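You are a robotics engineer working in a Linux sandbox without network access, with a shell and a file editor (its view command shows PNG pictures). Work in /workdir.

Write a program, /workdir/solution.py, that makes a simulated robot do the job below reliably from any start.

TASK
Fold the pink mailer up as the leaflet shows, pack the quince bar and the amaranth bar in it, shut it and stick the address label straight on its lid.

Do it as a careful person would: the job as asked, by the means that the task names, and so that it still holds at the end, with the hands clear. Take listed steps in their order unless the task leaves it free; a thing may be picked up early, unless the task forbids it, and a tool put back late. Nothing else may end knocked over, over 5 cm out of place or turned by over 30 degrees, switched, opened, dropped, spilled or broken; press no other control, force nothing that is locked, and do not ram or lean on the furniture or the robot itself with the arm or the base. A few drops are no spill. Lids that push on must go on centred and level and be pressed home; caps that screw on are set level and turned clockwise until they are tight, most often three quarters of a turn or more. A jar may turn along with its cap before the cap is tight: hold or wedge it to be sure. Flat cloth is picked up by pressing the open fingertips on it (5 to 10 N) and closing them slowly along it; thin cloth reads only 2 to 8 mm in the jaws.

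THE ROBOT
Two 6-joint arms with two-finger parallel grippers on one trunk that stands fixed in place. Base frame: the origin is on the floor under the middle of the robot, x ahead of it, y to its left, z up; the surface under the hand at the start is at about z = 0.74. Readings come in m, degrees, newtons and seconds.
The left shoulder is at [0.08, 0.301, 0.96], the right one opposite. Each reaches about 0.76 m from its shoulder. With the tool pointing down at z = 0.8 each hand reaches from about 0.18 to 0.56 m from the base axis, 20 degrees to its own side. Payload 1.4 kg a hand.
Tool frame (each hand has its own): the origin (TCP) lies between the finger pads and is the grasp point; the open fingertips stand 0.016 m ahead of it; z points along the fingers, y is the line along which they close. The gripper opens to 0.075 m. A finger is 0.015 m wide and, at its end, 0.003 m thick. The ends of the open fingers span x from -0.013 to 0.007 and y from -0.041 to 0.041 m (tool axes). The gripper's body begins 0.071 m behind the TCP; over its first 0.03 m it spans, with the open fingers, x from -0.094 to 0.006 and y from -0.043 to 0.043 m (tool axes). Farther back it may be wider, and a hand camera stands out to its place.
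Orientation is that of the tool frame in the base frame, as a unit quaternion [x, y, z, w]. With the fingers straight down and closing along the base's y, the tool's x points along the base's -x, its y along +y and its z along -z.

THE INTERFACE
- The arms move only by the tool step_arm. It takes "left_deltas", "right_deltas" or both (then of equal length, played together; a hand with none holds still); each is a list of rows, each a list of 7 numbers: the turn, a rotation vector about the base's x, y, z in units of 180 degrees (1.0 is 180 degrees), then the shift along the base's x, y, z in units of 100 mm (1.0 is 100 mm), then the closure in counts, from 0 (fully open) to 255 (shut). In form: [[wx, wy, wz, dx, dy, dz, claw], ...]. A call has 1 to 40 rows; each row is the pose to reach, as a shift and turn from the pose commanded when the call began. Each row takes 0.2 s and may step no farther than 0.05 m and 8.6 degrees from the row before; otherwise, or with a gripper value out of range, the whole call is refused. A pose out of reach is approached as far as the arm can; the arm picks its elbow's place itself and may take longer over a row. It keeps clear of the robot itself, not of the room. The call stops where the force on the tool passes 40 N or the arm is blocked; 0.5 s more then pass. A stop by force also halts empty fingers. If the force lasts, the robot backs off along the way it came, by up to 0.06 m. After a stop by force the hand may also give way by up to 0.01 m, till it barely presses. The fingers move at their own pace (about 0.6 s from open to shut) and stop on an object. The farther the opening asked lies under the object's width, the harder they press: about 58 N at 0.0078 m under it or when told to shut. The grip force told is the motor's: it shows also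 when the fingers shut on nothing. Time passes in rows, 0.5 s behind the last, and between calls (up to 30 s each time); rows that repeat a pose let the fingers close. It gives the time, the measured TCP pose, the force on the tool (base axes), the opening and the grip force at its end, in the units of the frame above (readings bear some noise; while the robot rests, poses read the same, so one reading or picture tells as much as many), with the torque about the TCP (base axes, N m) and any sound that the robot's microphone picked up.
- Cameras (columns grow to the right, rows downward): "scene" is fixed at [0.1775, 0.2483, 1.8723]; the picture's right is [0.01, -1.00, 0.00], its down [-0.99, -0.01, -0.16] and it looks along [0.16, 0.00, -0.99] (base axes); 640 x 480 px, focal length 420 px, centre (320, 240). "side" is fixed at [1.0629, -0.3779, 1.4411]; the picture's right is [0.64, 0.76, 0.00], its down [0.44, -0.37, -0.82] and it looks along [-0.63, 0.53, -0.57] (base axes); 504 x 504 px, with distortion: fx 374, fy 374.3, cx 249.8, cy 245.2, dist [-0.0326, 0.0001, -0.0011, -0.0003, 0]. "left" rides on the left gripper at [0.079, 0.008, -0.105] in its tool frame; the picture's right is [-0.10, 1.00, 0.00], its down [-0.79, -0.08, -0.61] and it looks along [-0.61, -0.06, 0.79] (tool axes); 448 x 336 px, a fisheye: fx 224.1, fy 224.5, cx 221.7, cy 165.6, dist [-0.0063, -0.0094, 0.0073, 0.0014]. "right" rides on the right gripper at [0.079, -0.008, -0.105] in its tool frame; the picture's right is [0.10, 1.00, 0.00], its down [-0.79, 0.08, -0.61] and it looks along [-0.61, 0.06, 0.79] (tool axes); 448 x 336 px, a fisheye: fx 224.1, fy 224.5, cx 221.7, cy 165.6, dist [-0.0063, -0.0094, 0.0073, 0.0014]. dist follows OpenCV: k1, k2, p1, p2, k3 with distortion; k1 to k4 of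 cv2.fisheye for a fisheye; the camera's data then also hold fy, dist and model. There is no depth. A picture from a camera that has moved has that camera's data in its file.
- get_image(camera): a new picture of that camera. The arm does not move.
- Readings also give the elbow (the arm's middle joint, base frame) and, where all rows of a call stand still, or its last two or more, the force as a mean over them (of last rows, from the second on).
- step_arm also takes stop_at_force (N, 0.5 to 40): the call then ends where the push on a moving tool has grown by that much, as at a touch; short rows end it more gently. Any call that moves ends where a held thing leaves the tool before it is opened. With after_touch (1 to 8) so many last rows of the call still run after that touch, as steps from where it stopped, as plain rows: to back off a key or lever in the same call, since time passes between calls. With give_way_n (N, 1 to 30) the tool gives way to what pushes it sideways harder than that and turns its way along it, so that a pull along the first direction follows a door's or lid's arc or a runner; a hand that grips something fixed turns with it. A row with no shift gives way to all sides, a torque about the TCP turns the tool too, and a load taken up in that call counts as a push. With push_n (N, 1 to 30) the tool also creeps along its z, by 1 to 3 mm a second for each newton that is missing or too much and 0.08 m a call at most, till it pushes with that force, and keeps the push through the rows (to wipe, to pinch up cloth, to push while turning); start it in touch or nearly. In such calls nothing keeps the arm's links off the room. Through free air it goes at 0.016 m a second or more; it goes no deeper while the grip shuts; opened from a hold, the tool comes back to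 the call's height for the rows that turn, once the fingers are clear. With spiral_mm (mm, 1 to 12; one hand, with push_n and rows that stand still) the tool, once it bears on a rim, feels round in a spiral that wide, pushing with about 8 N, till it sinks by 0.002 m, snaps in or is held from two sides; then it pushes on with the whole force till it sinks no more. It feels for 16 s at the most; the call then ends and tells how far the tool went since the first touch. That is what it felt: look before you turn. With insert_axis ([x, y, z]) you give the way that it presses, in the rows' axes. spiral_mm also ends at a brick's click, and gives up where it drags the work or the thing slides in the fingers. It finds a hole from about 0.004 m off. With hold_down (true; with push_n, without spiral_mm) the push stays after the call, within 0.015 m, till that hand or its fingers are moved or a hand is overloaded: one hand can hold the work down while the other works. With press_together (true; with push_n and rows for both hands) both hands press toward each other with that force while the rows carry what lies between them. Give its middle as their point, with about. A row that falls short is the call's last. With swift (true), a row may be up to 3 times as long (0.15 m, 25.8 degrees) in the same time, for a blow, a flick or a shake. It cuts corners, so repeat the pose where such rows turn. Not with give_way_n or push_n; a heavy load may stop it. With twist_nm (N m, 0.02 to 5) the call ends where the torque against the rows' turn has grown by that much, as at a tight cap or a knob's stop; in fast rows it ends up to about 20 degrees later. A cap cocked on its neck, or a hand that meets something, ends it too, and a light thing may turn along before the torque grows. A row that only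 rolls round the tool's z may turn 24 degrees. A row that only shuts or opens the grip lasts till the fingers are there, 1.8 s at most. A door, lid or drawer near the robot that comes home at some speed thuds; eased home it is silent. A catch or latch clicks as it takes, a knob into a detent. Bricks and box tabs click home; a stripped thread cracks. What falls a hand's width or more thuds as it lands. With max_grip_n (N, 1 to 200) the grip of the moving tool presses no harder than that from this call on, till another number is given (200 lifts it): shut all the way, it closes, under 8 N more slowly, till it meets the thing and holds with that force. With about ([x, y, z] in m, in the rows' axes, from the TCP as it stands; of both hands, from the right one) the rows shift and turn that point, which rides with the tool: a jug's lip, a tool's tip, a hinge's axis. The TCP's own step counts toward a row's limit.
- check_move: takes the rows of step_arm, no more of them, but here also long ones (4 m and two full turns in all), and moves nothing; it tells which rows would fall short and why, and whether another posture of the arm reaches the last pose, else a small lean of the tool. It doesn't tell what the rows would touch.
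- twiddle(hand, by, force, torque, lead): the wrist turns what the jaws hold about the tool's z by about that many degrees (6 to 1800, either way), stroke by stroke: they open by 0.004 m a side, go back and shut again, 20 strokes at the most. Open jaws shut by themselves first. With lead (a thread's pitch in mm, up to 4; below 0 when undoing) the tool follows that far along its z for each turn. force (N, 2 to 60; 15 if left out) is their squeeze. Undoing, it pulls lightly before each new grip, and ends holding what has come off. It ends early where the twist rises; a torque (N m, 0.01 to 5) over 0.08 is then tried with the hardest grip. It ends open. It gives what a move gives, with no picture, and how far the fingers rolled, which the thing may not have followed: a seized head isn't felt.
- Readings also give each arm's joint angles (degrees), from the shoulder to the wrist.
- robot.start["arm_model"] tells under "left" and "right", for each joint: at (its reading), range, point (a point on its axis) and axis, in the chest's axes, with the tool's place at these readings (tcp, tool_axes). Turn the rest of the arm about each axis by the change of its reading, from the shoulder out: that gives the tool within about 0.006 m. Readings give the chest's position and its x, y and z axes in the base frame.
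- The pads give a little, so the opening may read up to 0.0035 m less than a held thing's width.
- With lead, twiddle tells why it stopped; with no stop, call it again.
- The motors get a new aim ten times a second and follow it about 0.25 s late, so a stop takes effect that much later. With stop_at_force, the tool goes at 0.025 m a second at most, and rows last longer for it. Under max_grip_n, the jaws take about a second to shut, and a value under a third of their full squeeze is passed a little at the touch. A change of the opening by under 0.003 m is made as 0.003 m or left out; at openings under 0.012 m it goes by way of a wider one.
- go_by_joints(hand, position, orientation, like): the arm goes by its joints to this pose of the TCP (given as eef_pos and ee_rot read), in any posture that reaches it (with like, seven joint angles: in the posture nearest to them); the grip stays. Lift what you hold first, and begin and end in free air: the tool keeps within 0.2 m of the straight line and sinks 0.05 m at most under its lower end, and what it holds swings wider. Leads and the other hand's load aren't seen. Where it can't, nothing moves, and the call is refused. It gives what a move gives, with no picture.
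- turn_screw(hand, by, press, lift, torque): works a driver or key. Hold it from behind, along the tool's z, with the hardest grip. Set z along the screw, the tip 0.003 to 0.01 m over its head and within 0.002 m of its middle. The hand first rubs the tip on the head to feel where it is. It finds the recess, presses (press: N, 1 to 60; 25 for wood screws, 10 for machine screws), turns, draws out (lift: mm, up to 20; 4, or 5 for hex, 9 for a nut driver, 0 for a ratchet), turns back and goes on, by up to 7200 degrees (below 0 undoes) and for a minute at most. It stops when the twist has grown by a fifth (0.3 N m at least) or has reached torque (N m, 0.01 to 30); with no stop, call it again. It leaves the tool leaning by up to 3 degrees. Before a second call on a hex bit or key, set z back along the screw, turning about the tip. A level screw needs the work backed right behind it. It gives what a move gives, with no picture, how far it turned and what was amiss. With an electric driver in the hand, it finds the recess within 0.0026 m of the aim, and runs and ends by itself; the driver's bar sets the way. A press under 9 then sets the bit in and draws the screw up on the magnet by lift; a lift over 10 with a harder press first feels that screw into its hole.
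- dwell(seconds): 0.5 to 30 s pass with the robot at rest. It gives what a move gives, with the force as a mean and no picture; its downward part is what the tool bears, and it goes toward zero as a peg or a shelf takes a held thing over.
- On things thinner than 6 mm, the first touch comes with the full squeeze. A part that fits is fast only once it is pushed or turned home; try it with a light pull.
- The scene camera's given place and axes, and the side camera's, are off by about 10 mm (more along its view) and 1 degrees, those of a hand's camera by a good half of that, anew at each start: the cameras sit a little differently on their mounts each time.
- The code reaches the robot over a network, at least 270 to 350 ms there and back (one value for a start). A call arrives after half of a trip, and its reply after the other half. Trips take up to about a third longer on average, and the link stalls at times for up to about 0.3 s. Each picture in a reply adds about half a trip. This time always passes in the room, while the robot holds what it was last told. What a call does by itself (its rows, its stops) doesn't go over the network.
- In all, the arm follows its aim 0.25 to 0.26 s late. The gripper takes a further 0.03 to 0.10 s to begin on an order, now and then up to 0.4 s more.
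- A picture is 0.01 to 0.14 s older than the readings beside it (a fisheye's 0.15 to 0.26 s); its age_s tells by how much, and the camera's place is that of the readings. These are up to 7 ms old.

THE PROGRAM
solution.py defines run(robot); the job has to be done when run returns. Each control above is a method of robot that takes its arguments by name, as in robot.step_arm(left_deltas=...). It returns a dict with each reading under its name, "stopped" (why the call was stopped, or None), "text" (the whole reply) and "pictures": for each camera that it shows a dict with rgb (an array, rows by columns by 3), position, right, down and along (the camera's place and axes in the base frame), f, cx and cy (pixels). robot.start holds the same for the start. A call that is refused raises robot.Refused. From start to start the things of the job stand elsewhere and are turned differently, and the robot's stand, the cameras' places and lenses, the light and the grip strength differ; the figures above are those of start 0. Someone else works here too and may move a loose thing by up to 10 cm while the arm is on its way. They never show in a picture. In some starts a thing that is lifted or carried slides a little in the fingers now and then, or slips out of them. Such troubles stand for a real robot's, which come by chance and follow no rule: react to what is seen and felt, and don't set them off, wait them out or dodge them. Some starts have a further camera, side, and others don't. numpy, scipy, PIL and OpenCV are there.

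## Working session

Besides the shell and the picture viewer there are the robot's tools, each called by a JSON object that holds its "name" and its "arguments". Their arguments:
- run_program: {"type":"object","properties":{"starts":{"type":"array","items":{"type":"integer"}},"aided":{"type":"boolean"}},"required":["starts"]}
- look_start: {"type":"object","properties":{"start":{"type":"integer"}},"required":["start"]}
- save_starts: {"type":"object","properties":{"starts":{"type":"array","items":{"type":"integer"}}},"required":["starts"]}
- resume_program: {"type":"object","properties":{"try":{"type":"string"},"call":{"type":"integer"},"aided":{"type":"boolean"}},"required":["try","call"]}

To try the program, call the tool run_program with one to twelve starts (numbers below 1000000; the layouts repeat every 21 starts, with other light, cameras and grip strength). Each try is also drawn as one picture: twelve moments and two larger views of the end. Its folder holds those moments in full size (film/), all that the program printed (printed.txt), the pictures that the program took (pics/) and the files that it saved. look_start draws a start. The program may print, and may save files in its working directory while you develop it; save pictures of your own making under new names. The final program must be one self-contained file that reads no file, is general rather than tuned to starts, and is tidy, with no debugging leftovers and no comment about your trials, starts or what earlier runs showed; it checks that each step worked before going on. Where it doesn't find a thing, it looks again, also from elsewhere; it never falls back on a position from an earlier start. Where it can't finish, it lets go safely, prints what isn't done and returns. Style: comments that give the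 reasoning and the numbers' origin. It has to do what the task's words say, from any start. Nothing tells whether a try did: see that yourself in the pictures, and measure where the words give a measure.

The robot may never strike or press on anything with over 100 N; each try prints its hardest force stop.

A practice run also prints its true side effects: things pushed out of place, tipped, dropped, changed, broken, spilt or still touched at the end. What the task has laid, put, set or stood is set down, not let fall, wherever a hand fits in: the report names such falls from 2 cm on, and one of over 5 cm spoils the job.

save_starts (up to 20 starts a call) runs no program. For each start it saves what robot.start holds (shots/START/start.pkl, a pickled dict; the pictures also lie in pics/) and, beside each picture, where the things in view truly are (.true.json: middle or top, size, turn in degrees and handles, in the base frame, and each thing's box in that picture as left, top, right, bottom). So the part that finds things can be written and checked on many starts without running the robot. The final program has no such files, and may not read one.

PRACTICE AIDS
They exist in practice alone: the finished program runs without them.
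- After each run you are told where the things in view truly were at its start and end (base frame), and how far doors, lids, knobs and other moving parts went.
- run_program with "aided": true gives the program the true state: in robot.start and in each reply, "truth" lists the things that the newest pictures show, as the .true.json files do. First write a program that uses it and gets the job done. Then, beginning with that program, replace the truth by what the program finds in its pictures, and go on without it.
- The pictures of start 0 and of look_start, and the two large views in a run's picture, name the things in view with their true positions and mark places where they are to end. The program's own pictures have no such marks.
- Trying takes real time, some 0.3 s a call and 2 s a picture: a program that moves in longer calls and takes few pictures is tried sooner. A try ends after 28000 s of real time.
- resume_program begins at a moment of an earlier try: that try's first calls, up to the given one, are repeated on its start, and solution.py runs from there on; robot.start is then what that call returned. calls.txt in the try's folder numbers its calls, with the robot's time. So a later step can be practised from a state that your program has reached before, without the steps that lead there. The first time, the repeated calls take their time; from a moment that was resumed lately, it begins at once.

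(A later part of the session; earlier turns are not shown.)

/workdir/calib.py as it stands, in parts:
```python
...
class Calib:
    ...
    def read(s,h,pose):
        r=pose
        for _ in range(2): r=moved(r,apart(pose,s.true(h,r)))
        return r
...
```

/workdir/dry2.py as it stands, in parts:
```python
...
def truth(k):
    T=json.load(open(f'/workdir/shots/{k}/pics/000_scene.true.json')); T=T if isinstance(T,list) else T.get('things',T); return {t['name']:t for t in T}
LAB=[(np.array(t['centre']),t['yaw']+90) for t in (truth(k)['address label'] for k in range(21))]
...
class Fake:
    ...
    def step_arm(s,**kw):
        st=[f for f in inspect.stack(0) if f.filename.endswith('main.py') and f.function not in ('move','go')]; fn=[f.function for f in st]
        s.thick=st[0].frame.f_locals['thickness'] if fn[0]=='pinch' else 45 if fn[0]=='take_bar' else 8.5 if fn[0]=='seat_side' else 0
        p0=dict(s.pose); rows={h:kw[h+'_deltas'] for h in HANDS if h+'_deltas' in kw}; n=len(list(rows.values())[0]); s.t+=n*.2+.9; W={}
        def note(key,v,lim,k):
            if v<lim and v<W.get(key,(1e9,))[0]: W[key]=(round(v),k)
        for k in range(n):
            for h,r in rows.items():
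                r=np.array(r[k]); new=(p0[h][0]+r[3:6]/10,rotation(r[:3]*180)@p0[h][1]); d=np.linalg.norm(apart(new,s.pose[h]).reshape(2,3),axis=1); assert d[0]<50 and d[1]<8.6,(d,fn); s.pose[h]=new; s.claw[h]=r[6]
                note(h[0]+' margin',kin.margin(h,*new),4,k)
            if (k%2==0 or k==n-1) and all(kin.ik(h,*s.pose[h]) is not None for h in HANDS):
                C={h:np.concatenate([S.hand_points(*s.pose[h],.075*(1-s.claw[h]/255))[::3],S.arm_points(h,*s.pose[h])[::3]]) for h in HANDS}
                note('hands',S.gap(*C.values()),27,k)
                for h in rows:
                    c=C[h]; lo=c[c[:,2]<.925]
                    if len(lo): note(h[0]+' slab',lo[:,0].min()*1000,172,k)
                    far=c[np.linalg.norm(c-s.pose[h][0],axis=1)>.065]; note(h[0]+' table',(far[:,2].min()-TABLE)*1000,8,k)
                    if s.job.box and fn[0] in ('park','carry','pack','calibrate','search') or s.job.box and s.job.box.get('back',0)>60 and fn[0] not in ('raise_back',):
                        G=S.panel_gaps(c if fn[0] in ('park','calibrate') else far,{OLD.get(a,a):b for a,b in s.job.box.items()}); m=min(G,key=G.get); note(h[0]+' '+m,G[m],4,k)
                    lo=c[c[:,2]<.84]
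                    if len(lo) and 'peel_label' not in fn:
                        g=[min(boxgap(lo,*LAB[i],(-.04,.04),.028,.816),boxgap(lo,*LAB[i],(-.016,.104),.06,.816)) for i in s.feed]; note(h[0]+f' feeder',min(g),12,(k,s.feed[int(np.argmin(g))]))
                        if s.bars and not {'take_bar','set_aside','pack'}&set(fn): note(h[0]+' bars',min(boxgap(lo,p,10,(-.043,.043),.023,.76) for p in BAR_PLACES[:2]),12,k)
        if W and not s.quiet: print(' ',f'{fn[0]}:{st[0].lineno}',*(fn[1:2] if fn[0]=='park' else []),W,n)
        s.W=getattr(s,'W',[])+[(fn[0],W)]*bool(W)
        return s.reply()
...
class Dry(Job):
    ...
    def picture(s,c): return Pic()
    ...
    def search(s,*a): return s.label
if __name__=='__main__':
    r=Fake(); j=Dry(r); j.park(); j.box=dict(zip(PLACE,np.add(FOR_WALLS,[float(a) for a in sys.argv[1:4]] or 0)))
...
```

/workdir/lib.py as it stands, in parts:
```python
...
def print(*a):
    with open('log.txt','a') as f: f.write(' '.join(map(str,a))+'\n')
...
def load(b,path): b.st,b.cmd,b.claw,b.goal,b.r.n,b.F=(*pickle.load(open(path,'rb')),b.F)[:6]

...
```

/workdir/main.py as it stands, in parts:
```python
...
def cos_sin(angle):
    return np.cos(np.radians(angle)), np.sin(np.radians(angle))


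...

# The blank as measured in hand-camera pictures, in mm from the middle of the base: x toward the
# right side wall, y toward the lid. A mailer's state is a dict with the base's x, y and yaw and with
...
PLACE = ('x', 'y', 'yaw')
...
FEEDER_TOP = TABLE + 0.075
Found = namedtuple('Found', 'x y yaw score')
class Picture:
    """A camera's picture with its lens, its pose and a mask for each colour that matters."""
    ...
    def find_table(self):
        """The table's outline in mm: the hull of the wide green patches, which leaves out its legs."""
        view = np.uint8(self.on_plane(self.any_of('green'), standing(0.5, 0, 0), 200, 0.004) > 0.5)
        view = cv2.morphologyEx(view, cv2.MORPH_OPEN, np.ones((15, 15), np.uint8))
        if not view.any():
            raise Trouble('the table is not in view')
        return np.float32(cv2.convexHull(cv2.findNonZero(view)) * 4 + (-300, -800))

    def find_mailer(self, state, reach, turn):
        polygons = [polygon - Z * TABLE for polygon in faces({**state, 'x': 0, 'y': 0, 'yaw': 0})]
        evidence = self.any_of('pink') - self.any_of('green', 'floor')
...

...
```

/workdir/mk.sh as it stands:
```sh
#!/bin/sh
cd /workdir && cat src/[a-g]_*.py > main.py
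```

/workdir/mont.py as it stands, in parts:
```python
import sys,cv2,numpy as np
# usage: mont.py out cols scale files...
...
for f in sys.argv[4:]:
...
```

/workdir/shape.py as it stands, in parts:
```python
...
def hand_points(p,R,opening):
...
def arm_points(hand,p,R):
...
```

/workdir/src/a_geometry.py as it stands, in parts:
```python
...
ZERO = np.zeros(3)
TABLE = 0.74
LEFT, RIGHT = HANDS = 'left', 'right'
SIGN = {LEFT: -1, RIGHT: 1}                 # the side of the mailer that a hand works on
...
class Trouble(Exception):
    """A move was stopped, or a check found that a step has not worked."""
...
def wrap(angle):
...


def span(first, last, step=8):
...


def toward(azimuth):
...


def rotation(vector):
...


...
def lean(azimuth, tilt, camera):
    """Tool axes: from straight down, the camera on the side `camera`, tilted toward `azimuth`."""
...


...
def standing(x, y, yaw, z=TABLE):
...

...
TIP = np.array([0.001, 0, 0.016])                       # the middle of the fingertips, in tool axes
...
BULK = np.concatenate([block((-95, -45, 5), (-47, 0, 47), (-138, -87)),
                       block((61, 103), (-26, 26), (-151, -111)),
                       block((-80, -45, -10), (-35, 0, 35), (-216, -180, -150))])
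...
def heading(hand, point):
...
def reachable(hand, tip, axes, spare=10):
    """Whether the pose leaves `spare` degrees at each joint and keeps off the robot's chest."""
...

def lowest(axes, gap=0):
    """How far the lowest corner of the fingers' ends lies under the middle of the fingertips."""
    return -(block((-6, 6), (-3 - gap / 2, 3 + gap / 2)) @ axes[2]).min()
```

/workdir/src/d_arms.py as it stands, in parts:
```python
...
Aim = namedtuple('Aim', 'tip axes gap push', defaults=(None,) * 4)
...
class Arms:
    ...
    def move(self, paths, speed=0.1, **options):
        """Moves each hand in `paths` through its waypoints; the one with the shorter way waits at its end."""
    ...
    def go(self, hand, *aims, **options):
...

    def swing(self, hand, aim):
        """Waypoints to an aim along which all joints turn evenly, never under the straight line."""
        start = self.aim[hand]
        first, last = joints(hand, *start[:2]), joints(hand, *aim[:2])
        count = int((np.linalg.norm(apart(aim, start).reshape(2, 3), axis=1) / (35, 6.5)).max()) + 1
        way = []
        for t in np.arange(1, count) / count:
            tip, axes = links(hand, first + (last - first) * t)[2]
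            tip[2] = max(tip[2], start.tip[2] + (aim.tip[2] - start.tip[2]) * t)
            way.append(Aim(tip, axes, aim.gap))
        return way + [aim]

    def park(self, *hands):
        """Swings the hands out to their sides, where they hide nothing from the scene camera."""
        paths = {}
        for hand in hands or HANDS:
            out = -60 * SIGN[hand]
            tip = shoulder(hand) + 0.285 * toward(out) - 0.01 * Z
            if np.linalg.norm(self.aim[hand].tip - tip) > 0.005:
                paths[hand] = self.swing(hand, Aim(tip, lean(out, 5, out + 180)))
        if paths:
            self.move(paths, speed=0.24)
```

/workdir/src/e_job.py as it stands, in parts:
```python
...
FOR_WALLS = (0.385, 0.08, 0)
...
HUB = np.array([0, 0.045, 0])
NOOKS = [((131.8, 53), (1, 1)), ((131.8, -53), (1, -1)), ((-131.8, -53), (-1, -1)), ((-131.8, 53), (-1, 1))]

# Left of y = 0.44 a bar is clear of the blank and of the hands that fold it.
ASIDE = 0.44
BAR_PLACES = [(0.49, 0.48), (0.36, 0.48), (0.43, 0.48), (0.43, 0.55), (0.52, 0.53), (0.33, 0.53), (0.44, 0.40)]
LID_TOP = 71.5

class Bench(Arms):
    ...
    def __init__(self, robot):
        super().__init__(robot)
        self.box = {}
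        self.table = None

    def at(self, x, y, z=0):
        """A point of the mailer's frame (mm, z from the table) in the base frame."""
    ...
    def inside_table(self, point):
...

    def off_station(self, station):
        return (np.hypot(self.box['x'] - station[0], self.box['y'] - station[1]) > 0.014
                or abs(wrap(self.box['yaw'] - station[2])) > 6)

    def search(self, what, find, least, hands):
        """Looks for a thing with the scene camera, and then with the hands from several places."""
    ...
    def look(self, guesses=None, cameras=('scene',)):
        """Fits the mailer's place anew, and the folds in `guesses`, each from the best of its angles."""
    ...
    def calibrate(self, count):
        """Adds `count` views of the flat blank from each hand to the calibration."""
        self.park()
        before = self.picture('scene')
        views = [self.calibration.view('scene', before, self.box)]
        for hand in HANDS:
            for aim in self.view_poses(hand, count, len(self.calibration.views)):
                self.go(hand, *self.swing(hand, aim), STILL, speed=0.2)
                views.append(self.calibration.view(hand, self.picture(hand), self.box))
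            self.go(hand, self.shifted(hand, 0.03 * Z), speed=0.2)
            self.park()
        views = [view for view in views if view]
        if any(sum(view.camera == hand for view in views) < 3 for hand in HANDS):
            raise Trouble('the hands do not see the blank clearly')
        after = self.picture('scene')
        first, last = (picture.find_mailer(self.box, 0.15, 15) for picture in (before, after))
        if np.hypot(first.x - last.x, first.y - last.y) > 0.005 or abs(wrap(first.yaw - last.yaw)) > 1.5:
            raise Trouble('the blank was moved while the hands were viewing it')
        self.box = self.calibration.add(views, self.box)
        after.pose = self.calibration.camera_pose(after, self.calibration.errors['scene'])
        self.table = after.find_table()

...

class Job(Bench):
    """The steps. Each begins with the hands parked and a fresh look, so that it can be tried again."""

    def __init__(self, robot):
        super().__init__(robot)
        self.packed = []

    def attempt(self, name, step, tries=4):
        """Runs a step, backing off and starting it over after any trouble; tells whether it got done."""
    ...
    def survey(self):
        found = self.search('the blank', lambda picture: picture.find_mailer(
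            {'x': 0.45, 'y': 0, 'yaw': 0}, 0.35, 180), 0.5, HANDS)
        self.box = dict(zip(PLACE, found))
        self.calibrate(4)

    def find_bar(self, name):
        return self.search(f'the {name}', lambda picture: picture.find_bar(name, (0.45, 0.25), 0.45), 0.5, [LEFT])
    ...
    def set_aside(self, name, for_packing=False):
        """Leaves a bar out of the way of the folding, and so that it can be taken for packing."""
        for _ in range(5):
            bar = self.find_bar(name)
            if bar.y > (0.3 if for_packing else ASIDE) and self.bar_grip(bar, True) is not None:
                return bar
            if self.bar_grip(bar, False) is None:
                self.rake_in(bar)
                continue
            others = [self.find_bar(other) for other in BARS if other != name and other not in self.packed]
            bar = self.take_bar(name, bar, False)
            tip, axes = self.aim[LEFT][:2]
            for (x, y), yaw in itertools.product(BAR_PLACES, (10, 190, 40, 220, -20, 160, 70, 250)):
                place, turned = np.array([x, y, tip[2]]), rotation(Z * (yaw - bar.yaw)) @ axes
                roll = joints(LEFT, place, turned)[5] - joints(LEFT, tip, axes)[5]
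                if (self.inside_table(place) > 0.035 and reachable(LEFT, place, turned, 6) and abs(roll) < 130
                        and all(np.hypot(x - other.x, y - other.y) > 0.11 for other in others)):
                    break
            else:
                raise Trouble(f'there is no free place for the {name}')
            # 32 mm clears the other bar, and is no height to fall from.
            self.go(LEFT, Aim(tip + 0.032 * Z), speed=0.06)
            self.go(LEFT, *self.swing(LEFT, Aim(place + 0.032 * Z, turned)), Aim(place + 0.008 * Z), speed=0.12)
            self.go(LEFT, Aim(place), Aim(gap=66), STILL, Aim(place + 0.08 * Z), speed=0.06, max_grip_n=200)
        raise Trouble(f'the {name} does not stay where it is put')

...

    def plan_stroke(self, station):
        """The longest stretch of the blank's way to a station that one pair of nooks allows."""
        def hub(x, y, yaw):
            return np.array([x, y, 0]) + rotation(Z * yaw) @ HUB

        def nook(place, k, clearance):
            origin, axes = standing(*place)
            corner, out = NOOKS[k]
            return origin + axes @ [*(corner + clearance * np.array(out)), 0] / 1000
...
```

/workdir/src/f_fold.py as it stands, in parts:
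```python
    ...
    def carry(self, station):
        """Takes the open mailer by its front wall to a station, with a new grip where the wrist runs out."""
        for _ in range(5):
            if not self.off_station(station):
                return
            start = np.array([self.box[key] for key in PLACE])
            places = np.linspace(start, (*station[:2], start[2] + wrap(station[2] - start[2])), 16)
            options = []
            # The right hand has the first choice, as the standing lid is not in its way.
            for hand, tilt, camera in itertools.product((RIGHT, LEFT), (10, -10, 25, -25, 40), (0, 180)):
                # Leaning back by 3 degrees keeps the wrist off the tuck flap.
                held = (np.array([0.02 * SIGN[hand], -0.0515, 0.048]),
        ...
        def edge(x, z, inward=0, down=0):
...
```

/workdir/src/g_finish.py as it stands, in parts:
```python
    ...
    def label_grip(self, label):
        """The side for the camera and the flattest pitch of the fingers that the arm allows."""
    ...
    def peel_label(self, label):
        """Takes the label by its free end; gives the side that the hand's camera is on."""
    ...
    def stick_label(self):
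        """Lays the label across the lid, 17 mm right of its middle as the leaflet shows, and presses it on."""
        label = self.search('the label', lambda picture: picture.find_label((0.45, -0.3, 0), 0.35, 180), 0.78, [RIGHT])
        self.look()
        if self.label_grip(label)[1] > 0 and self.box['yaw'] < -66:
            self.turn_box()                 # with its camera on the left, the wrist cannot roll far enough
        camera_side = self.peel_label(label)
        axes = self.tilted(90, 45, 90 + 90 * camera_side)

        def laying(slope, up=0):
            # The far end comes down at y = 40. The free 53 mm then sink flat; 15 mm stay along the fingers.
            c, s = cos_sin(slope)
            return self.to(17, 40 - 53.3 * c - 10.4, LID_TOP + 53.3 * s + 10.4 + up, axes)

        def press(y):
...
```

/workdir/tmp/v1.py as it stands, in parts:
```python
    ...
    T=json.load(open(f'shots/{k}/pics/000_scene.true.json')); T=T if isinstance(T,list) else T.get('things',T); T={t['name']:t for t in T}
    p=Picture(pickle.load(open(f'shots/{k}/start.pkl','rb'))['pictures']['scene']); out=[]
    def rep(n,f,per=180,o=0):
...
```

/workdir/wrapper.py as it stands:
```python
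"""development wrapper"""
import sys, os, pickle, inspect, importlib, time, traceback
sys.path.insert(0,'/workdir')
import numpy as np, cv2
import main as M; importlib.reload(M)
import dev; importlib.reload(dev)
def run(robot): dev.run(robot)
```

```bash
cd /workdir && cp wrapper.py solution.py && python - <<'E'
p='src/a_geometry.py'; s=open(p).read()
s=s.replace('''def lowest(axes, gap=0):''','''def leaning(hand, tip, axes, spare=8):
    """These axes, leaning out from the shoulder (or in) no more than the arm needs there; or None."""
    line = toward(heading(hand, tip) - 90)
    choices = (rotation(line * tilt) @ axes for tilt in sorted(range(-16, 38, 2), key=abs))
    return next((choice for choice in choices if reachable(hand, tip, choice, spare)), None)


def lowest(axes, gap=0):''')
open(p,'w').write(s)

p='src/d_arms.py'; s=open(p).read()
s=s.replace('''    def swing(self, hand, aim):''','''    def raised(self, hand, aim, by):
        """An aim shifted by this vector, where the wrist may need more lean."""
        axes = leaning(hand, aim.tip + by, aim.axes, 5)
        return Aim(aim.tip + by, aim.axes if axes is None else axes, aim.gap)

    def swing(self, hand, aim):''')
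s=s.replace('''            self.move(paths, speed=0.24)
''','''            self.move(paths, speed=0.24)

    def settle(self, hand):
        """After a row that fell short, the robot's command is not known; going by joints sets it anew."""
        tip, axes = self.sent[hand]
        try:
            self.reply = self.robot.go_by_joints(hand=hand, position=(tip - axes @ TIP).tolist(),
                                                 orientation=Rotation.from_matrix(axes).as_quat().tolist())
        except self.robot.Refused as refusal:
            raise Trouble(f'a move was refused: {refusal}')
''')
open(p,'w').write(s)

p='src/e_job.py'; s=open(p).read()
a=s.index("        for hand in HANDS:\n            tip, axes = self.aim[hand][:2]\n            for _ in range(12)"); b=s.index("class Job(")
s=s[:a]+'''        for hand in HANDS:
            way = [self.aim[hand]]
            while way[-1].tip[2] < TABLE + 0.14:
                way.append(self.raised(hand, way[-1], 0.008 * Z - 0.008 * way[-1].axes[:, 2] * (len(way) < 6)))
            outward = -0.1 * SIGN[hand] * Y * (SIGN[hand] * way[-1].tip[1] > -0.25)
            self.go(hand, *way, self.raised(hand, way[-1], outward))
        self.park()
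        for hand in HANDS:
            self.settle(hand)


'''+s[b:]
s=s.replace('''        self.table = None

''','''        self.table = self.label = None

''',1)
s=s.replace('''    def off_station(self, station):''','''    def off_feeder(self, tip, axes):
        """Whether a hand at this pose keeps 15 mm from the label and its feeder (144 x 120 mm in all)."""
        origin, turn = standing(*self.label[:3])
        x, y, z = ((np.vstack([BULK, ZERO]) @ axes.T + tip - origin) @ turn).T
        return not np.any((abs(x - 0.032) < 0.087) & (abs(y) < 0.075) & (z < FEEDER_TOP - TABLE + 0.015))

    def off_station(self, station):''')
s=s.replace('''        self.calibrate(4)

''','''        self.calibrate(5)
        self.find_label()

    def find_label(self):
        self.label = self.search(
            'the label', lambda picture: picture.find_label((0.45, -0.3, 0), 0.35, 180), 0.78, [RIGHT])

''')
a=s.index("    def plan_stroke("); 
s=s[:a]+'''    def nook_aim(self, hand, place, nook, clearance):
        """The shut fingertips on the table in a nook of the blank at this place; None if out of reach."""
        origin, axes = standing(*place)
        corner, out = NOOKS[nook]
        point = origin + axes @ [*(corner + clearance * np.array(out)), 0] / 1000
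        away = heading(hand, point)
        for roll in (0, 50, -50):           # the camera may have to dodge the feeder
            axes = leaning(hand, point + 0.02 * Z, lean(away, 0, away + 180 + roll))
            if axes is not None and self.off_feeder(point, axes):
                return Aim(point + Z * lowest(axes), axes, 0)
        return None

    def plan_stroke(self, station):
        """The longest stretch of the blank's way to a station that one pair of nooks allows."""
        def hub(x, y, yaw):
            return np.array([x, y, 0]) + rotation(Z * yaw) @ HUB

        # First the hub goes to its place, which is clear of the feeder, and then the blank turns about it.
        yaw, start, end = self.box['yaw'], hub(*(self.box[key] for key in PLACE)), hub(*station)
        way = [(point, yaw) for point in np.linspace(start, end, int(np.linalg.norm(end - start) / 0.01) + 2)]
        way += [(end, yaw + turn) for turn in span(0, wrap(station[2] - yaw), 4)]
        way = [(*(point - hub(0, 0, yaw))[:2], yaw) for point, yaw in way]
        strokes = []
        for k in range(4):
            nooks, beyond, lean_needed, count = {LEFT: k, RIGHT: (k + 2) % 4}, set(), 0, 0
            for place in way:
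                aims = {hand: self.nook_aim(hand, place, nooks[hand], 18) for hand in HANDS}
                if None in aims.values():
                    break
                off = {hand for hand in HANDS if self.inside_table(aims[hand].tip) < 0.005}
                x, y, _ = aims[LEFT].tip - aims[RIGHT].tip
                # The arms must not cross, and a finger that has left the table would strike its edge.
                if abs(np.degrees(np.arctan2(x, y))) > 72 or beyond - off:
                    break
                beyond, count = off, count + 1
                lean_needed = max(lean_needed, *(1 + aim.axes[2, 2] for aim in aims.values()))
            strokes.append((count - lean_needed, way[:count], nooks))
        _, way, nooks = max(strokes, key=lambda stroke: stroke[0])
        if len(way) < 2:
            raise Trouble('the hands cannot get round the blank')
        return way, nooks

    def bring_blank(self):
        """Slides and turns the flat blank to its first station, and calibrates there more finely."""
        for _ in range(12):
            self.look()
            if not self.off_station(FOR_WALLS):
                return self.calibrate(8)
            way, nooks = self.plan_stroke(FOR_WALLS)

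            def aim(hand, place, clearance, up=0, push=0):
                outer = self.nook_aim(hand, place, nooks[hand], 18)
                inward = rotation(Z * place[2]) @ [*NOOKS[nooks[hand]][1], 0] * (clearance - 18) / 1000
                return self.raised(hand, outer, inward + Z * up / 1000)._replace(push=-push * Z)

            self.move({hand: self.swing(hand, aim(hand, way[0], 18, 100)) + [aim(hand, way[0], 18, 12)]
                       for hand in HANDS}, speed=0.18)
            # Bearing lightly on the table, the fingertips stay below the top of the 3 mm card.
            self.move({hand: [aim(hand, way[0], 18, -1), aim(hand, way[0], 18, -1, 4)] for hand in HANDS}, speed=0.012)
            self.move({hand: [aim(hand, place, 3, -1, 4) for place in way] for hand in HANDS}, speed=0.06)
            self.move({hand: [aim(hand, way[-1], 10, 0), aim(hand, way[-1], 18, 6), aim(hand, way[-1], 18, 20)]
                       for hand in HANDS}, speed=0.04)
            self.move({hand: [aim(hand, way[-1], 18, 100)] for hand in HANDS}, speed=0.18)
            self.park()
            self.box.update(zip(PLACE, way[-1]))
        raise Trouble('the blank does not come to its station')
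'''
s=s.replace("if None in aims.values():","if any(aim is None for aim in aims.values()):")
open(p,'w').write(s)
p='src/g_finish.py'; s=open(p).read()
s=s.replace("""        label = self.search('the label', lambda picture: picture.find_label((0.45, -0.3, 0), 0.35, 180), 0.78, [RIGHT])
        self.look()
        if self.label_grip(label)[1]""","""        self.find_label()
        self.look()
        if self.label_grip(self.label)[1]""").replace("camera_side = self.peel_label(label)","camera_side = self.peel_label(self.label)")
open(p,'w').write(s)
E
./mk.sh; cat > tmp/s1.py <<'E'
import sys; sys.path.insert(0,'/workdir')
from dry2 import *
edges=[float(a) for a in sys.argv[1:]]
for k in range(21):
  T=truth(k); out=[]
  for e in edges:
    r=Fake(); j=Dry(r); j.park(); r.quiet=True; r.feed=[k]; j.table=np.float32([[[e,-600]],[[e,560]],[[900,560]],[[900,-600]]])
    b=T['pink mailer']; j.box=dict(x=b['centre'][0],y=b['centre'][1],yaw=b['yaw']); j.label=Found(*LAB[k][0][:2],LAB[k][1],1); j.calibrate=lambda n:None
    L=[]; o=j.plan_stroke
    def ps(st): w,n=o(st); L.append((len(w),round(w[-1][2]))); return w,n
    j.plan_stroke=ps
    try: j.bring_blank()
    except Trouble as t: L.append(str(t)[:30])
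    W={}
    for f,w in getattr(r,'W',[]):
        for a,v in w.items(): W[a]=min(W.get(a,999),v[0])
    out.append((L,W))
  print(k,round(b['yaw']),*out)
E
time python tmp/s1.py 220 320
```

```text
0 63 ([(26, 0)], {}) ([(26, 0)], {})
1 -83 ([(43, 0)], {}) ([(28, -59), (18, 0)], {})
2 -68 ([(34, 0)], {}) ([(34, 0)], {})
3 -112 ([(38, -58), (18, 0)], {}) ([(38, -58), (18, 0)], {})
4 142 ([(41, 43), (14, 0)], {'hands': 10}) ([(41, 43), (14, 0)], {'hands': 10})
5 89 ([(33, 0)], {}) ([(33, 0)], {})
6 -137 ([(42, -59), (18, 0)], {}) ([(25, -125), (3, -125), (3, -125), (3, -125), (3, -125), (3, -125), (3, -125), (3, -125), (3, -125), (3, -125), (3, -125), (3, -125), 'the blank does not come to its'], {})
7 112 ([(51, 0)], {}) ([(39, 46), (15, 0)], {'hands': 27})
8 -25 ([(20, 0)], {}) ([(20, 0)], {})
9 -71 ([(23, 0)], {}) ([(8, -59), (18, 0)], {})
10 1 ([(25, 0)], {'hands': 18}) ([(25, 0)], {'hands': 18})
11 158 ([(47, 43), (14, 0)], {'hands': 10}) ([(20, 150), (3, 150), (3, 150), (3, 150), (3, 150), (3, 150), (3, 150), (3, 150), (3, 150), (3, 150), (3, 150), (3, 150), 'the blank does not come to its'], {})
12 165 ([(39, 47), (15, 0)], {'hands': 13}) ([(13, 149), (3, 149), (3, 149), (3, 149), (3, 149), (3, 149), (3, 149), (3, 149), (3, 149), (3, 149), (3, 149), (3, 149), 'the blank does not come to its'], {})
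13 -180 ([(57, -313), (15, -360)], {'hands': 12}) ([(31, -211), (3, -211), (3, -211), (3, -211), (3, -211), (3, -211), (3, -211), (3, -211), (3, -211), (3, -211), (3, -211), (3, -211), 'the blank does not come to its'], {})
14 170 ([(48, 43), (14, 0)], {'hands': 10}) ([(22, 146), (3, 146), (3, 146), (3, 146), (3, 146), (3, 146), (3, 146), (3, 146), (3, 146), (3, 146), (3, 146), (3, 146), 'the blank does not come to its'], {})
15 15 ([(20, 0)], {}) ([(20, 0)], {})
16 44 ([(41, 0)], {}) ([(41, 0)], {})
17 136 ([(57, 0)], {}) ([(45, 47), (15, 0)], {})
18 -82 ([(45, 0)], {}) ([(30, -59), (18, 0)], {})
19 -63 ([(33, 0)], {}) ([(33, 0)], {})
20 -102 ([(41, 0)], {}) ([(26, -59), (18, 0)], {})
real	0m57.569s
user	0m57.565s
sys	0m0.108s
```

```bash
cd /workdir && cat > tmp/s2.py <<'E'
import sys; sys.path.insert(0,'/workdir')
from dry2 import *
r=Fake(); j=Dry(r); j.label=Found(.45,-.4,0,1)
for hx,hy in ((.385,.125),(.42,.125),(.42,.06),(.5,-.06)):
  print(hx,hy)
  for k in range(4):
    out=[]
    for yaw in range(-180,180,4):
        pl=(*(np.array([hx,hy,0])-rotation(Z*yaw)@HUB)[:2],yaw)
        A={LEFT:j.nook_aim(LEFT,pl,k,18),RIGHT:j.nook_aim(RIGHT,pl,(k+2)%4,18)}
        if any(a is None for a in A.values()): continue
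        x,y,_=A[LEFT].tip-A[RIGHT].tip; ang=np.degrees(np.arctan2(x,y))
        if 55<abs(ang)<100:
            g=[]
            for up,cl in ((0,3),(100,18)):
              B={h:j.raised(h,j.nook_aim(h,pl,k if h==LEFT else (k+2)%4,cl) or A[h],Z*up/1000) for h in HANDS}
              C=[np.concatenate([S.hand_points(a.tip-a.axes@TIP,a.axes,0)[::3],S.arm_points(h,a.tip-a.axes@TIP,a.axes)[::3]]) for h,a in B.items()]
              g.append(S.gap(*C))
            out.append((round(ang),round(min(g))))
    print(' ',k,' '.join(f'{a}:{g}' for a,g in sorted(out)[::2]))
E
python tmp/s2.py; cat > tmp/t1.py <<'E'
import sys,pickle; sys.path.insert(0,'/workdir')
from dry2 import *
for k in range(21):
    d=pickle.load(open(f'shots/{k}/start.pkl','rb')); p=Picture(d['pictures']['scene']); b=truth(k)['pink mailer']
    f=p.find_mailer(dict(x=b['centre'][0],y=b['centre'][1],yaw=b['yaw']),.05,6); t=p.find_table()[:,0]+(np.array(b['centre'][:2])-f[:2])*1000
    def edge(y): 
        xs=[x for x in range(0,1300,4) if cv2.pointPolygonTest(np.float32(t),(x,y),False)>0]; return (xs[0],xs[-1]) if xs else None
    ys=[y for y in range(-900,900,4) if cv2.pointPolygonTest(np.float32(t),(450,y),False)>0]
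    print(k,edge(-100),edge(150),edge(400),(ys[0],ys[-1]),end=' | ' if k%2==0 else '\n')
E
python tmp/t1.py
```

```text
0.385 0.125
  0 -71:34 -63:88 -55:101 61:35
  1 -81:31 -73:74 -65:62 -57:67 59:47 67:17 75:14 83:11 91:4
  2 -55:106 61:31
  3 -97:3 -89:19 -81:28 -73:26 -65:33 -57:54
0.42 0.125
  0 -59:85 57:57 65:38 73:11 81:7 89:2
  1 -69:26 -61:85 55:58 63:31 71:17 79:5 87:4 95:4
  2 -99:4 -91:14 -83:26 -75:33 -67:48 -59:60 57:22 65:17 73:2 81:5 89:3 97:4
  3 -85:8 -77:36 -69:64 -61:85 55:32 63:29
0.42 0.06
  0 -75:34 -67:70 -59:84 57:67 65:53 73:32 81:21 89:4
  1 -97:5 -89:18 -81:32 -73:48 -65:72 -57:87 59:70 67:44 75:23 83:7 91:6 99:3
  2 -99:3 -71:38 -63:51 -55:79 61:36 69:21 77:14 85:4 93:5
  3 -97:2 -89:7 -81:29 -73:45 -65:67 -57:78 59:40 67:30 99:3
0.5 -0.06
  0 -63:28 -55:66
  1 -97:1 -89:3 -81:7 -73:26 -65:49 -57:62
  2 -99:3 -91:4 -83:4 -75:7 -67:28 -59:59 57:38 65:29
  3 -89:2 -81:1 -73:7 -65:33 -57:56 59:55 67:53 75:31 83:17
0 (268, 960) (260, 960) (260, 884) (-564, 700) | 1 (312, 1004) (312, 968) (312, 852) (-592, 588)
2 (256, 944) (260, 944) (264, 776) (-596, 584) | 3 (260, 872) (264, 860) (272, 844) (-600, 580)
4 (260, 952) (260, 928) (264, 840) (-560, 584) | 5 (312, 992) (316, 936) (324, 848) (-652, 576)
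6 (260, 948) (260, 928) (276, 844) (-588, 592) | 7 (216, 900) (216, 900) (216, 808) (-560, 540)
8 (296, 1000) (300, 992) (304, 896) (-548, 632) | 9 (212, 908) (216, 900) (224, 784) (-544, 644)
10 (264, 940) (264, 940) (264, 936) (-576, 584) | 11 (312, 1000) (304, 976) (300, 848) (-588, 588)
12 (212, 904) (212, 904) (220, 776) (-496, 532) | 13 (312, 996) (312, 944) (312, 872) (-700, 488)
14 (264, 940) (264, 940) (264, 832) (-536, 636) | 15 (208, 900) (208, 880) (212, 732) (-588, 596)
16 (308, 996) (308, 984) (308, 968) (-640, 540) | 17 (368, 1056) (372, 1016) (376, 864) (-644, 544)
18 (252, 956) (256, 920) (260, 816) (-724, 552) | 19 (312, 992) (312, 984) (308, 868) (-536, 624)
20 (212, 904) (212, 892) (216, 712) (-648, 520) | 
```

```bash
cd /workdir && ls shots/17/pics; python mont.py tmp/m.png 2 1 shots/17/pics/000_scene.png shots/17/pics/000_right.png; cat shots/17/pics/000_scene.json | cut -c1-400; python - <<'E'
import pickle
d=pickle.load(open('/workdir/shots/17/start.pkl','rb')); print({k:v for k,v in d.items() if 'chest' in k or 'eef' in k})
E
```

```text
000_left.json
000_left.png
000_left.true.json
000_right.json
000_right.png
000_right.true.json
000_scene.json
000_scene.png
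000_scene.true.json
000_side.json
000_side.png
000_side.true.json
{"position": [0.3399, -0.0316, 1.8734], "right": [-0.1215, -0.9926, 0.0], "down": [-0.977, 0.1196, -0.1764], "along": [0.1751, -0.0214, -0.9843], "f": 500.6, "cx": 320.0, "cy": 240.0, "age_s": 0.072}
{'left_eef_pos': [0.2867, 0.1703, 1.0263], 'right_eef_pos': [0.2623, -0.0791, 0.9963], 'chest position': [0.0, -0.0001, 0.96], 'chest axes': [[1.0, 0.0, 0.0], [0.0, 1.0, 0.0], [0.0, 0.0, 1.0]]}
```

View /workdir/tmp/m.png

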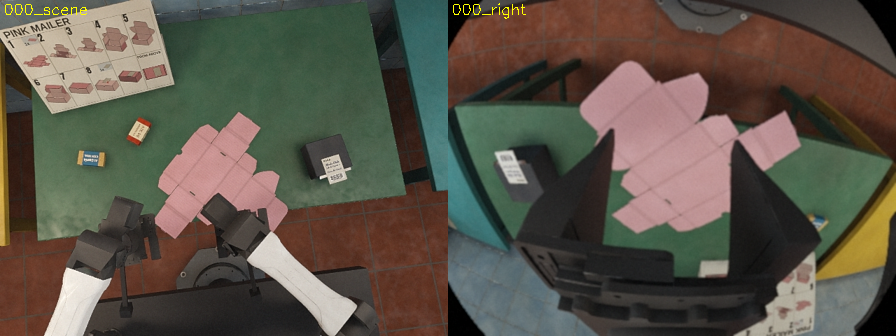

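```bash
cd /workdir && python - <<'E'
p='src/e_job.py'; s=open(p).read()
s=s.replace('''    def off_station(self, station):
        return (np.hypot(self.box['x'] - station[0], self.box['y'] - station[1]) > 0.014
                or abs(wrap(self.box['yaw'] - station[2])) > 6)
''','''    def on_table(self, station):
        """The station, moved out if need be: the front wall, 52 mm off its middle, gets pressed down."""
        edge = 0.5 - self.inside_table((0.5, station[1]))
        return max(station[0], edge + 0.062), *station[1:]

    def off_station(self, station):
        x, y, yaw = station
        return np.hypot(self.box['x'] - x, self.box['y'] - y) > 0.012 or abs(wrap(self.box['yaw'] - yaw)) > 5
''')
s=s.replace('''        for roll in (0, 50, -50):           # the camera may have to dodge the feeder
            axes = leaning(hand, point + 0.02 * Z, lean(away, 0, away + 180 + roll))
''','''        # Leaning toward each other keeps the wrists apart; the camera may have to dodge the feeder.
        for tilt, roll in itertools.product((14, 0), (0, 50, -50)):
            axes = leaning(hand, point + 0.02 * Z, lean(90 * SIGN[hand], tilt, away + 180 + roll))
''')
a=s.index("    def plan_stroke("); b=s.index("    def bring_blank(")
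s=s[:a]+'''    def plan_stroke(self, station):
        """The stretch of the blank's way, and the pair of nooks, that bring it nearest to a station."""
        def hub(x, y, yaw):
            return np.array([x, y, 0]) + rotation(Z * yaw) @ HUB

        def line(a, b, yaw):
            return [(point, yaw) for point in np.linspace(a, b, int(np.linalg.norm(b - a) / 0.012) + 2)]

        start, end = hub(*(self.box[key] for key in PLACE)), hub(*station)
        first = self.box['yaw']
        last = first + wrap(station[2] - first)
        strokes = []
        # The blank turns with its hub at the station, clear of the feeder, or near it if that helps.
        for shift, k in itertools.product((0, 0.02, 0.04, -0.015), range(4)):
            pivot = end + shift * X
            way = line(start, pivot, first) + [(pivot, yaw) for yaw in span(first, last, 4)] + line(pivot, end, last)
            nooks, beyond, places = {LEFT: k, RIGHT: (k + 2) % 4}, set(), []
            for point, yaw in way:
                place = (*(point - hub(0, 0, yaw))[:2], yaw)
                aims = {hand: self.nook_aim(hand, place, nooks[hand]) for hand in HANDS}
                if any(aim is None for aim in aims.values()):
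                    break
                off = {hand for hand in HANDS if self.inside_table(aims[hand].tip) < -0.006}
                brink = {hand for hand in HANDS if self.inside_table(aims[hand].tip) < 0.01}
                x, y, _ = aims[LEFT].tip - aims[RIGHT].tip
                # The arms must not cross, and a finger that has left the table would strike its edge.
                if abs(np.degrees(np.arctan2(x, y))) > 78 or beyond - off or (brink - off and not places):
                    break
                beyond = off
                places.append(place)
                still_to_go = abs(last - yaw) + 150 * np.linalg.norm(end - point)
                strokes.append((still_to_go + 10 * abs(shift), places[:], nooks))
        if not strokes:
            raise Trouble('the hands cannot get round the blank')
        return min(strokes, key=lambda stroke: stroke[0])[1:]

'''+s[b:]
s=s.replace("def nook_aim(self, hand, place, nook, clearance):","def nook_aim(self, hand, place, nook):").replace("(corner + clearance * np.array(out)), 0] / 1000\n        away","(corner + 18 * np.array(out)), 0] / 1000\n        away")
s=s.replace("\"\"\"The shut fingertips on the table in a nook of the blank at this place; None if out of reach.\"\"\"","\"\"\"The shut fingertips on the table, 18 mm out of a nook of the blank at this place; or None.\"\"\"")
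s=s.replace("self.nook_aim(hand, place, nooks[hand], 18)","self.nook_aim(hand, place, nooks[hand])")
s=s.replace('''        for _ in range(12):
            self.look()
            if not self.off_station(FOR_WALLS):
                return self.calibrate(8)
            way, nooks = self.plan_stroke(FOR_WALLS)
''','''        station = self.on_table(FOR_WALLS)
        for _ in range(12):
            self.look()
            if not self.off_station(station):
                return self.calibrate(8)
            way, nooks = self.plan_stroke(station)
''')
# bar places
s=s.replace('''# Left of y = 0.44 a bar is clear of the blank and of the hands that fold it.
ASIDE = 0.44
BAR_PLACES = [(0.49, 0.48), (0.36, 0.48), (0.43, 0.48), (0.43, 0.55), (0.52, 0.53), (0.33, 0.53), (0.44, 0.40)]
''','''# Left of y = 0.39 the bars are clear of the turning blank and of the hands that fold it.
ASIDE = 0.39
BAR_PLACES = list(itertools.product((0.47, 0.44, 0.5), (0.53, 0.41, 0.47, 0.35, 0.29)))      # y, x
''')
s=s.replace("""            if bar.y > (0.3 if for_packing else ASIDE) and""","""            nearest = bar.y - np.abs(cos_sin(bar.yaw)) @ (0.023, 0.043)
            if nearest > (0.27 if for_packing else ASIDE) and""")
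s=s.replace("for (x, y), yaw in itertools.product(BAR_PLACES, (10, 190, 40, 220, -20, 160, 70, 250)):","for yaws, (y, x), end in itertools.product((10, -20, 35), BAR_PLACES, (0, 180)):\n                yaw = yaws + end")
open(p,'w').write(s)
p='src/f_fold.py'; s=open(p).read()
s=s.replace('''with a new grip where the wrist runs out."""
''','''with a new grip where the wrist runs out."""
        station = self.on_table(station)
''')
open(p,'w').write(s)
E
sed -i 's/for yaws, (y, x), end in itertools.product((10, -20, 35), BAR_PLACES, (0, 180)):/for yaw, (y, x), end in itertools.product((10, -20, 35), BAR_PLACES, (0, 180)):/; /yaw = yaws + end/d; s/rotation(Z \* (yaw - bar.yaw)) @ axes/rotation(Z * (yaw + end - bar.yaw)) @ axes/' src/e_job.py
./mk.sh; sed -i 's/for p in BAR_PLACES\[:2\]/for p in ((.53,.44),(.41,.44),(.35,.44))/; s/Found(\*BAR_PLACES\[name\[0\]==.q.\],10,1)/Found(*BAR_PLACES[name[0]=="q"][::-1],10,1)/' dry2.py
cat > tmp/s1.py <<'E'
import sys; sys.path.insert(0,'/workdir')
from dry2 import *
from multiprocessing import Pool
EDGE=[260,310,260,260,260,310,260,210,310,210,260,310,210,310,260,210,310,360,260,310,210]
def one(a):
    k,e,yaw=a; T=truth(k)
    r=Fake(); j=Dry(r); j.park(); r.quiet=True; r.bars=False; r.feed=[k]; j.table=np.float32([[[e,-600]],[[e,560]],[[900,560]],[[900,-600]]])
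    b=T['pink mailer']; j.box=dict(x=b['centre'][0],y=b['centre'][1],yaw=b['yaw'] if yaw is None else yaw); j.label=Found(*LAB[k][0][:2],LAB[k][1],1); j.calibrate=lambda n:None
    L=[]; o=j.plan_stroke; last=[None]
    def look():
        if last[0] is not None: j.box['yaw']-=np.clip(j.box['yaw']-last[0],-4,4)
        last[0]=j.box['yaw']
    j.look=look
    def ps(st): w,n=o(st); L.append((len(w),round(w[-1][0]*1000),round(w[-1][2]))); return w,n
    j.plan_stroke=ps
    try: j.bring_blank()
    except Trouble as t: L.append(str(t)[:30])
    W={}
    for f,w in getattr(r,'W',[]):
        for a,v in w.items(): W[a]=min(W.get(a,999),v[0])
    return f"{k} {e} {round(b['yaw'] if yaw is None else yaw)} {L[:5]+L[5:][-1:]} {W}".replace(', ',',')
if __name__=='__main__':
    A=[(k,EDGE[k],None) for k in range(21)]+[(17,360,y) for y in range(-170,180,40)]
    with Pool(8) as p: print(*p.map(one,A,1),sep='\n')
E
nproc; time OMP_NUM_THREADS=1 python tmp/s1.py
```

```text
2
0 260 63 [(24,385,0)] {}
1 310 -83 [(41,385,0)] {}
2 260 -68 [(31,385,0)] {}
3 260 -112 [(53,385,0)] {}
4 260 142 [(53,385,0)] {'r table': 5}
5 310 89 [(32,385,0)] {}
6 260 -137 [(42,397,-39),(17,385,0)] {}
7 210 112 [(48,385,0)] {}
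8 310 -25 [(18,385,0)] {}
9 210 -71 [(23,385,0)] {}
10 260 1 [(21,385,0)] {}
11 310 158 [(44,434,40),(15,385,0)] {}
12 210 165 [(40,413,39),(14,385,0)] {}
13 310 -180 [(28,393,-211),(4,393,-211),(4,393,-211),(4,393,-211),(4,393,-211),'the blank does not come to its'] {'l slab': 171}
14 260 170 [(47,414,40),(14,385,0)] {}
15 210 15 [(17,385,0)] {}
16 310 44 [(36,385,0)] {}
17 360 136 [(42,450,39),(14,422,0)] {}
18 260 -82 [(41,385,0)] {}
19 310 -63 [(31,385,0)] {}
20 210 -102 [(39,385,0)] {}
17 360 -170 [(18,414,-170),(16,369,-123),(4,369,-123),(4,369,-123),(4,369,-123),'the blank does not come to its'] {}
17 360 -130 [(42,413,-39),(15,422,0)] {}
17 360 -90 [(31,394,-39),(14,422,0)] {}
17 360 -50 [(29,422,0)] {}
17 360 -10 [(16,422,0)] {}
17 360 30 [(20,422,0)] {}
17 360 70 [(31,422,0)] {}
17 360 110 [(46,422,0)] {}
17 360 150 [(46,471,39),(15,422,0)] {}
real	0m29.385s
user	0m55.397s
sys	0m0.275s
```

```bash
cd /workdir && cat > tmp/s2.py <<'E'
import sys; sys.path.insert(0,'/workdir')
from dry2 import *
r=Fake(); j=Dry(r); j.label=Found(.45,-.4,0,1)
for hx,hy in ((.385,.125),(.42,.125),(.46,.125),(.45,-.04)):
  print(hx,hy)
  for k in range(4):
    out=[]
    for yaw in range(-180,180,4):
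        pl=(*(np.array([hx,hy,0])-rotation(Z*yaw)@HUB)[:2],yaw)
        A={LEFT:j.nook_aim(LEFT,pl,k),RIGHT:j.nook_aim(RIGHT,pl,(k+2)%4)}
        if any(a is None for a in A.values()): continue
        x,y,_=A[LEFT].tip-A[RIGHT].tip; ang=np.degrees(np.arctan2(x,y))
        if 66<abs(ang)<110:
            g=[]
            for up,cl in ((0,-15),(100,0)):
              B={h:j.raised(h,A[h],Z*up/1000+rotation(Z*yaw)@[*NOOKS[k if h==LEFT else (k+2)%4][1],0]*cl/1000) for h in HANDS}
              C=[np.concatenate([S.hand_points(a.tip-a.axes@TIP,a.axes,0)[::3],S.arm_points(h,a.tip-a.axes@TIP,a.axes)[::3]]) for h,a in B.items()]
              g.append(S.gap(*C))
            out.append((round(ang),round(g[0]),round(g[1])))
    print(' ',k,' '.join(f'{a}:{g}/{h}' for a,g,h in sorted(out)[::2]))
E
python tmp/s2.py
```

```text
0.385 0.125
  0 -91:57/73 -83:77/96 -75:72/100 -67:112/140
  1 -81:71/102 -73:106/144 67:102/89 75:83/61 83:65/15 91:52/9 99:12/2 107:5/2
  2 69:60/33 77:44/11 85:33/7 93:38/2 101:15/6 109:10/5
  3 -109:6/6 -101:9/7 -93:55/73 -85:77/95 -77:109/125 -69:133/157
0.42 0.125
  0 -75:75/101 -67:140/169 73:75/72 81:51/25 89:25/5 97:7/7 105:4/2
  1 -97:29/58 -89:51/84 -81:96/133 -73:68/110 67:98/92 75:75/57 83:54/31 91:41/6 99:35/1 107:25/5
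  2 -107:15/6 -99:14/8 -91:71/64 -83:96/93 -75:128/132 -67:152/164 73:51/33 81:36/5 89:39/5 97:21/7 105:16/6
  3 -101:4/8 -93:38/55 -85:64/90 -77:78/111 -69:99/136 71:53/26 79:44/6 87:37/3 95:47/4 103:23/12
0.46 0.125
  0 69:79/90 77:52/57 85:37/28 93:29/2 101:23/6 109:5/4
  1 -69:82/121 71:78/73 79:53/43 87:32/14 95:16/5 103:12/7
  2 -103:8/8 -95:19/23 -87:72/79 -79:91/107 -71:109/133 69:54/50 77:30/18 85:29/6 93:18/1 101:7/4 109:7/2
  3 -85:25/57 -77:84/117 -69:114/152 71:71/43 79:58/12 87:46/8 95:37/5 103:24/5
0.45 -0.04
  0 -107:10/5 -99:20/3 -91:42/28 -83:66/61 -75:91/94 -67:114/126 73:78/114 81:58/89 89:32/62 97:14/29 105:9/8
  1 -109:5/6 -101:7/9 -93:30/29 -85:58/61 -77:80/93 -69:104/127 71:97/111 79:42/52 87:13/28
  2 -107:13/1 -99:24/7 -91:39/8 -83:70/34 -75:92/68 -67:114/99 73:80/107 81:50/73 89:24/39 97:11/8 105:2/4
  3 -109:5/4 -101:6/3 -93:18/5 -85:34/23 -77:62/59 -69:82/89 71:97/103 79:79/80 87:64/53 95:39/15 103:18/6
```

```bash
cd /workdir && python - <<'E'
p='src/e_job.py'; s=open(p).read()
s=s.replace("> 78 or beyond","> 93 or beyond")
s=s.replace('''            self.move({hand: self.swing(hand, aim(hand, way[0], 18, 100)) + [aim(hand, way[0], 18, 12)]
                       for hand in HANDS}, speed=0.18)
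''','''            # The hand nearer to the robot comes first and leaves last, as the other arm may pass over it.
            for hand in sorted(HANDS, key=lambda hand: aim(hand, way[0], 18).tip[0]):
                self.go(hand, *self.swing(hand, aim(hand, way[0], 18, 100)), aim(hand, way[0], 18, 12), speed=0.2)
''')
s=s.replace('''            self.move({hand: [aim(hand, way[-1], 18, 100)] for hand in HANDS}, speed=0.18)
            self.park()
''','''            for hand in sorted(HANDS, key=lambda hand: -self.aim[hand].tip[0]):
                self.go(hand, aim(hand, way[-1], 18, 100), speed=0.2)
                self.park(hand)
''')
open(p,'w').write(s)
E
./mk.sh; sed -i 's/for y in range(-170,180,40)\]/for y in range(-175,180,25)]+[(13,310,y) for y in (-150,-125,125,149)]/' tmp/s1.py; time OMP_NUM_THREADS=1 python tmp/s1.py | grep -v "^[0-9]* [0-9]* -\?[0-9]* \[([0-9]*,\(385\|422\),\(0\|-360\))\] {}"
```

```text
4 260 142 [(53,385,0)] {'r table': 5}
6 260 -137 [(46,407,-23),(13,385,0)] {}
11 310 158 [(48,423,24),(11,385,0)] {'hands': 15}
12 210 165 [(44,403,24),(10,385,0)] {'hands': 26}
13 310 -180 [(28,393,-211),(14,412,-250),(27,403,-336),(10,385,-360)] {'l slab': 171,'r table': 3}
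14 260 170 [(51,403,24),(10,385,0)] {'hands': 26}
17 360 136 [(46,440,23),(10,422,0)] {'hands': 17}
17 360 -175 [(24,403,-155),(13,369,-123),(4,369,-123),(4,369,-123),(4,369,-123),'the blank does not come to its'] {'r table': 4}
17 360 -150 [(39,379,-75),(17,404,-24),(10,422,0)] {'hands': 14}
17 360 -125 [(45,404,-23),(10,422,0)] {'hands': 26}
17 360 -100 [(39,404,-23),(10,422,0)] {}
17 360 -25 [(21,422,0)] {'hands': 6}
17 360 0 ['the hands cannot get round the'] {}
17 360 125 [(43,440,23),(10,422,0)] {'hands': 18}
17 360 150 [(50,460,24),(11,422,0)] {'hands': 10,'r table': 6}
17 360 175 [(24,441,155),(7,431,147),(4,431,147),(4,431,147),(4,431,147),'the blank does not come to its'] {'hands': 16}
13 310 -150 [(50,407,-24),(15,385,0)] {'hands': 23}
13 310 -125 [(44,407,-23),(15,385,0)] {'hands': 23}
13 310 149 [(50,403,24),(10,385,0)] {'hands': 26}
real	0m41.543s
user	1m19.318s
sys	0m0.187s
```

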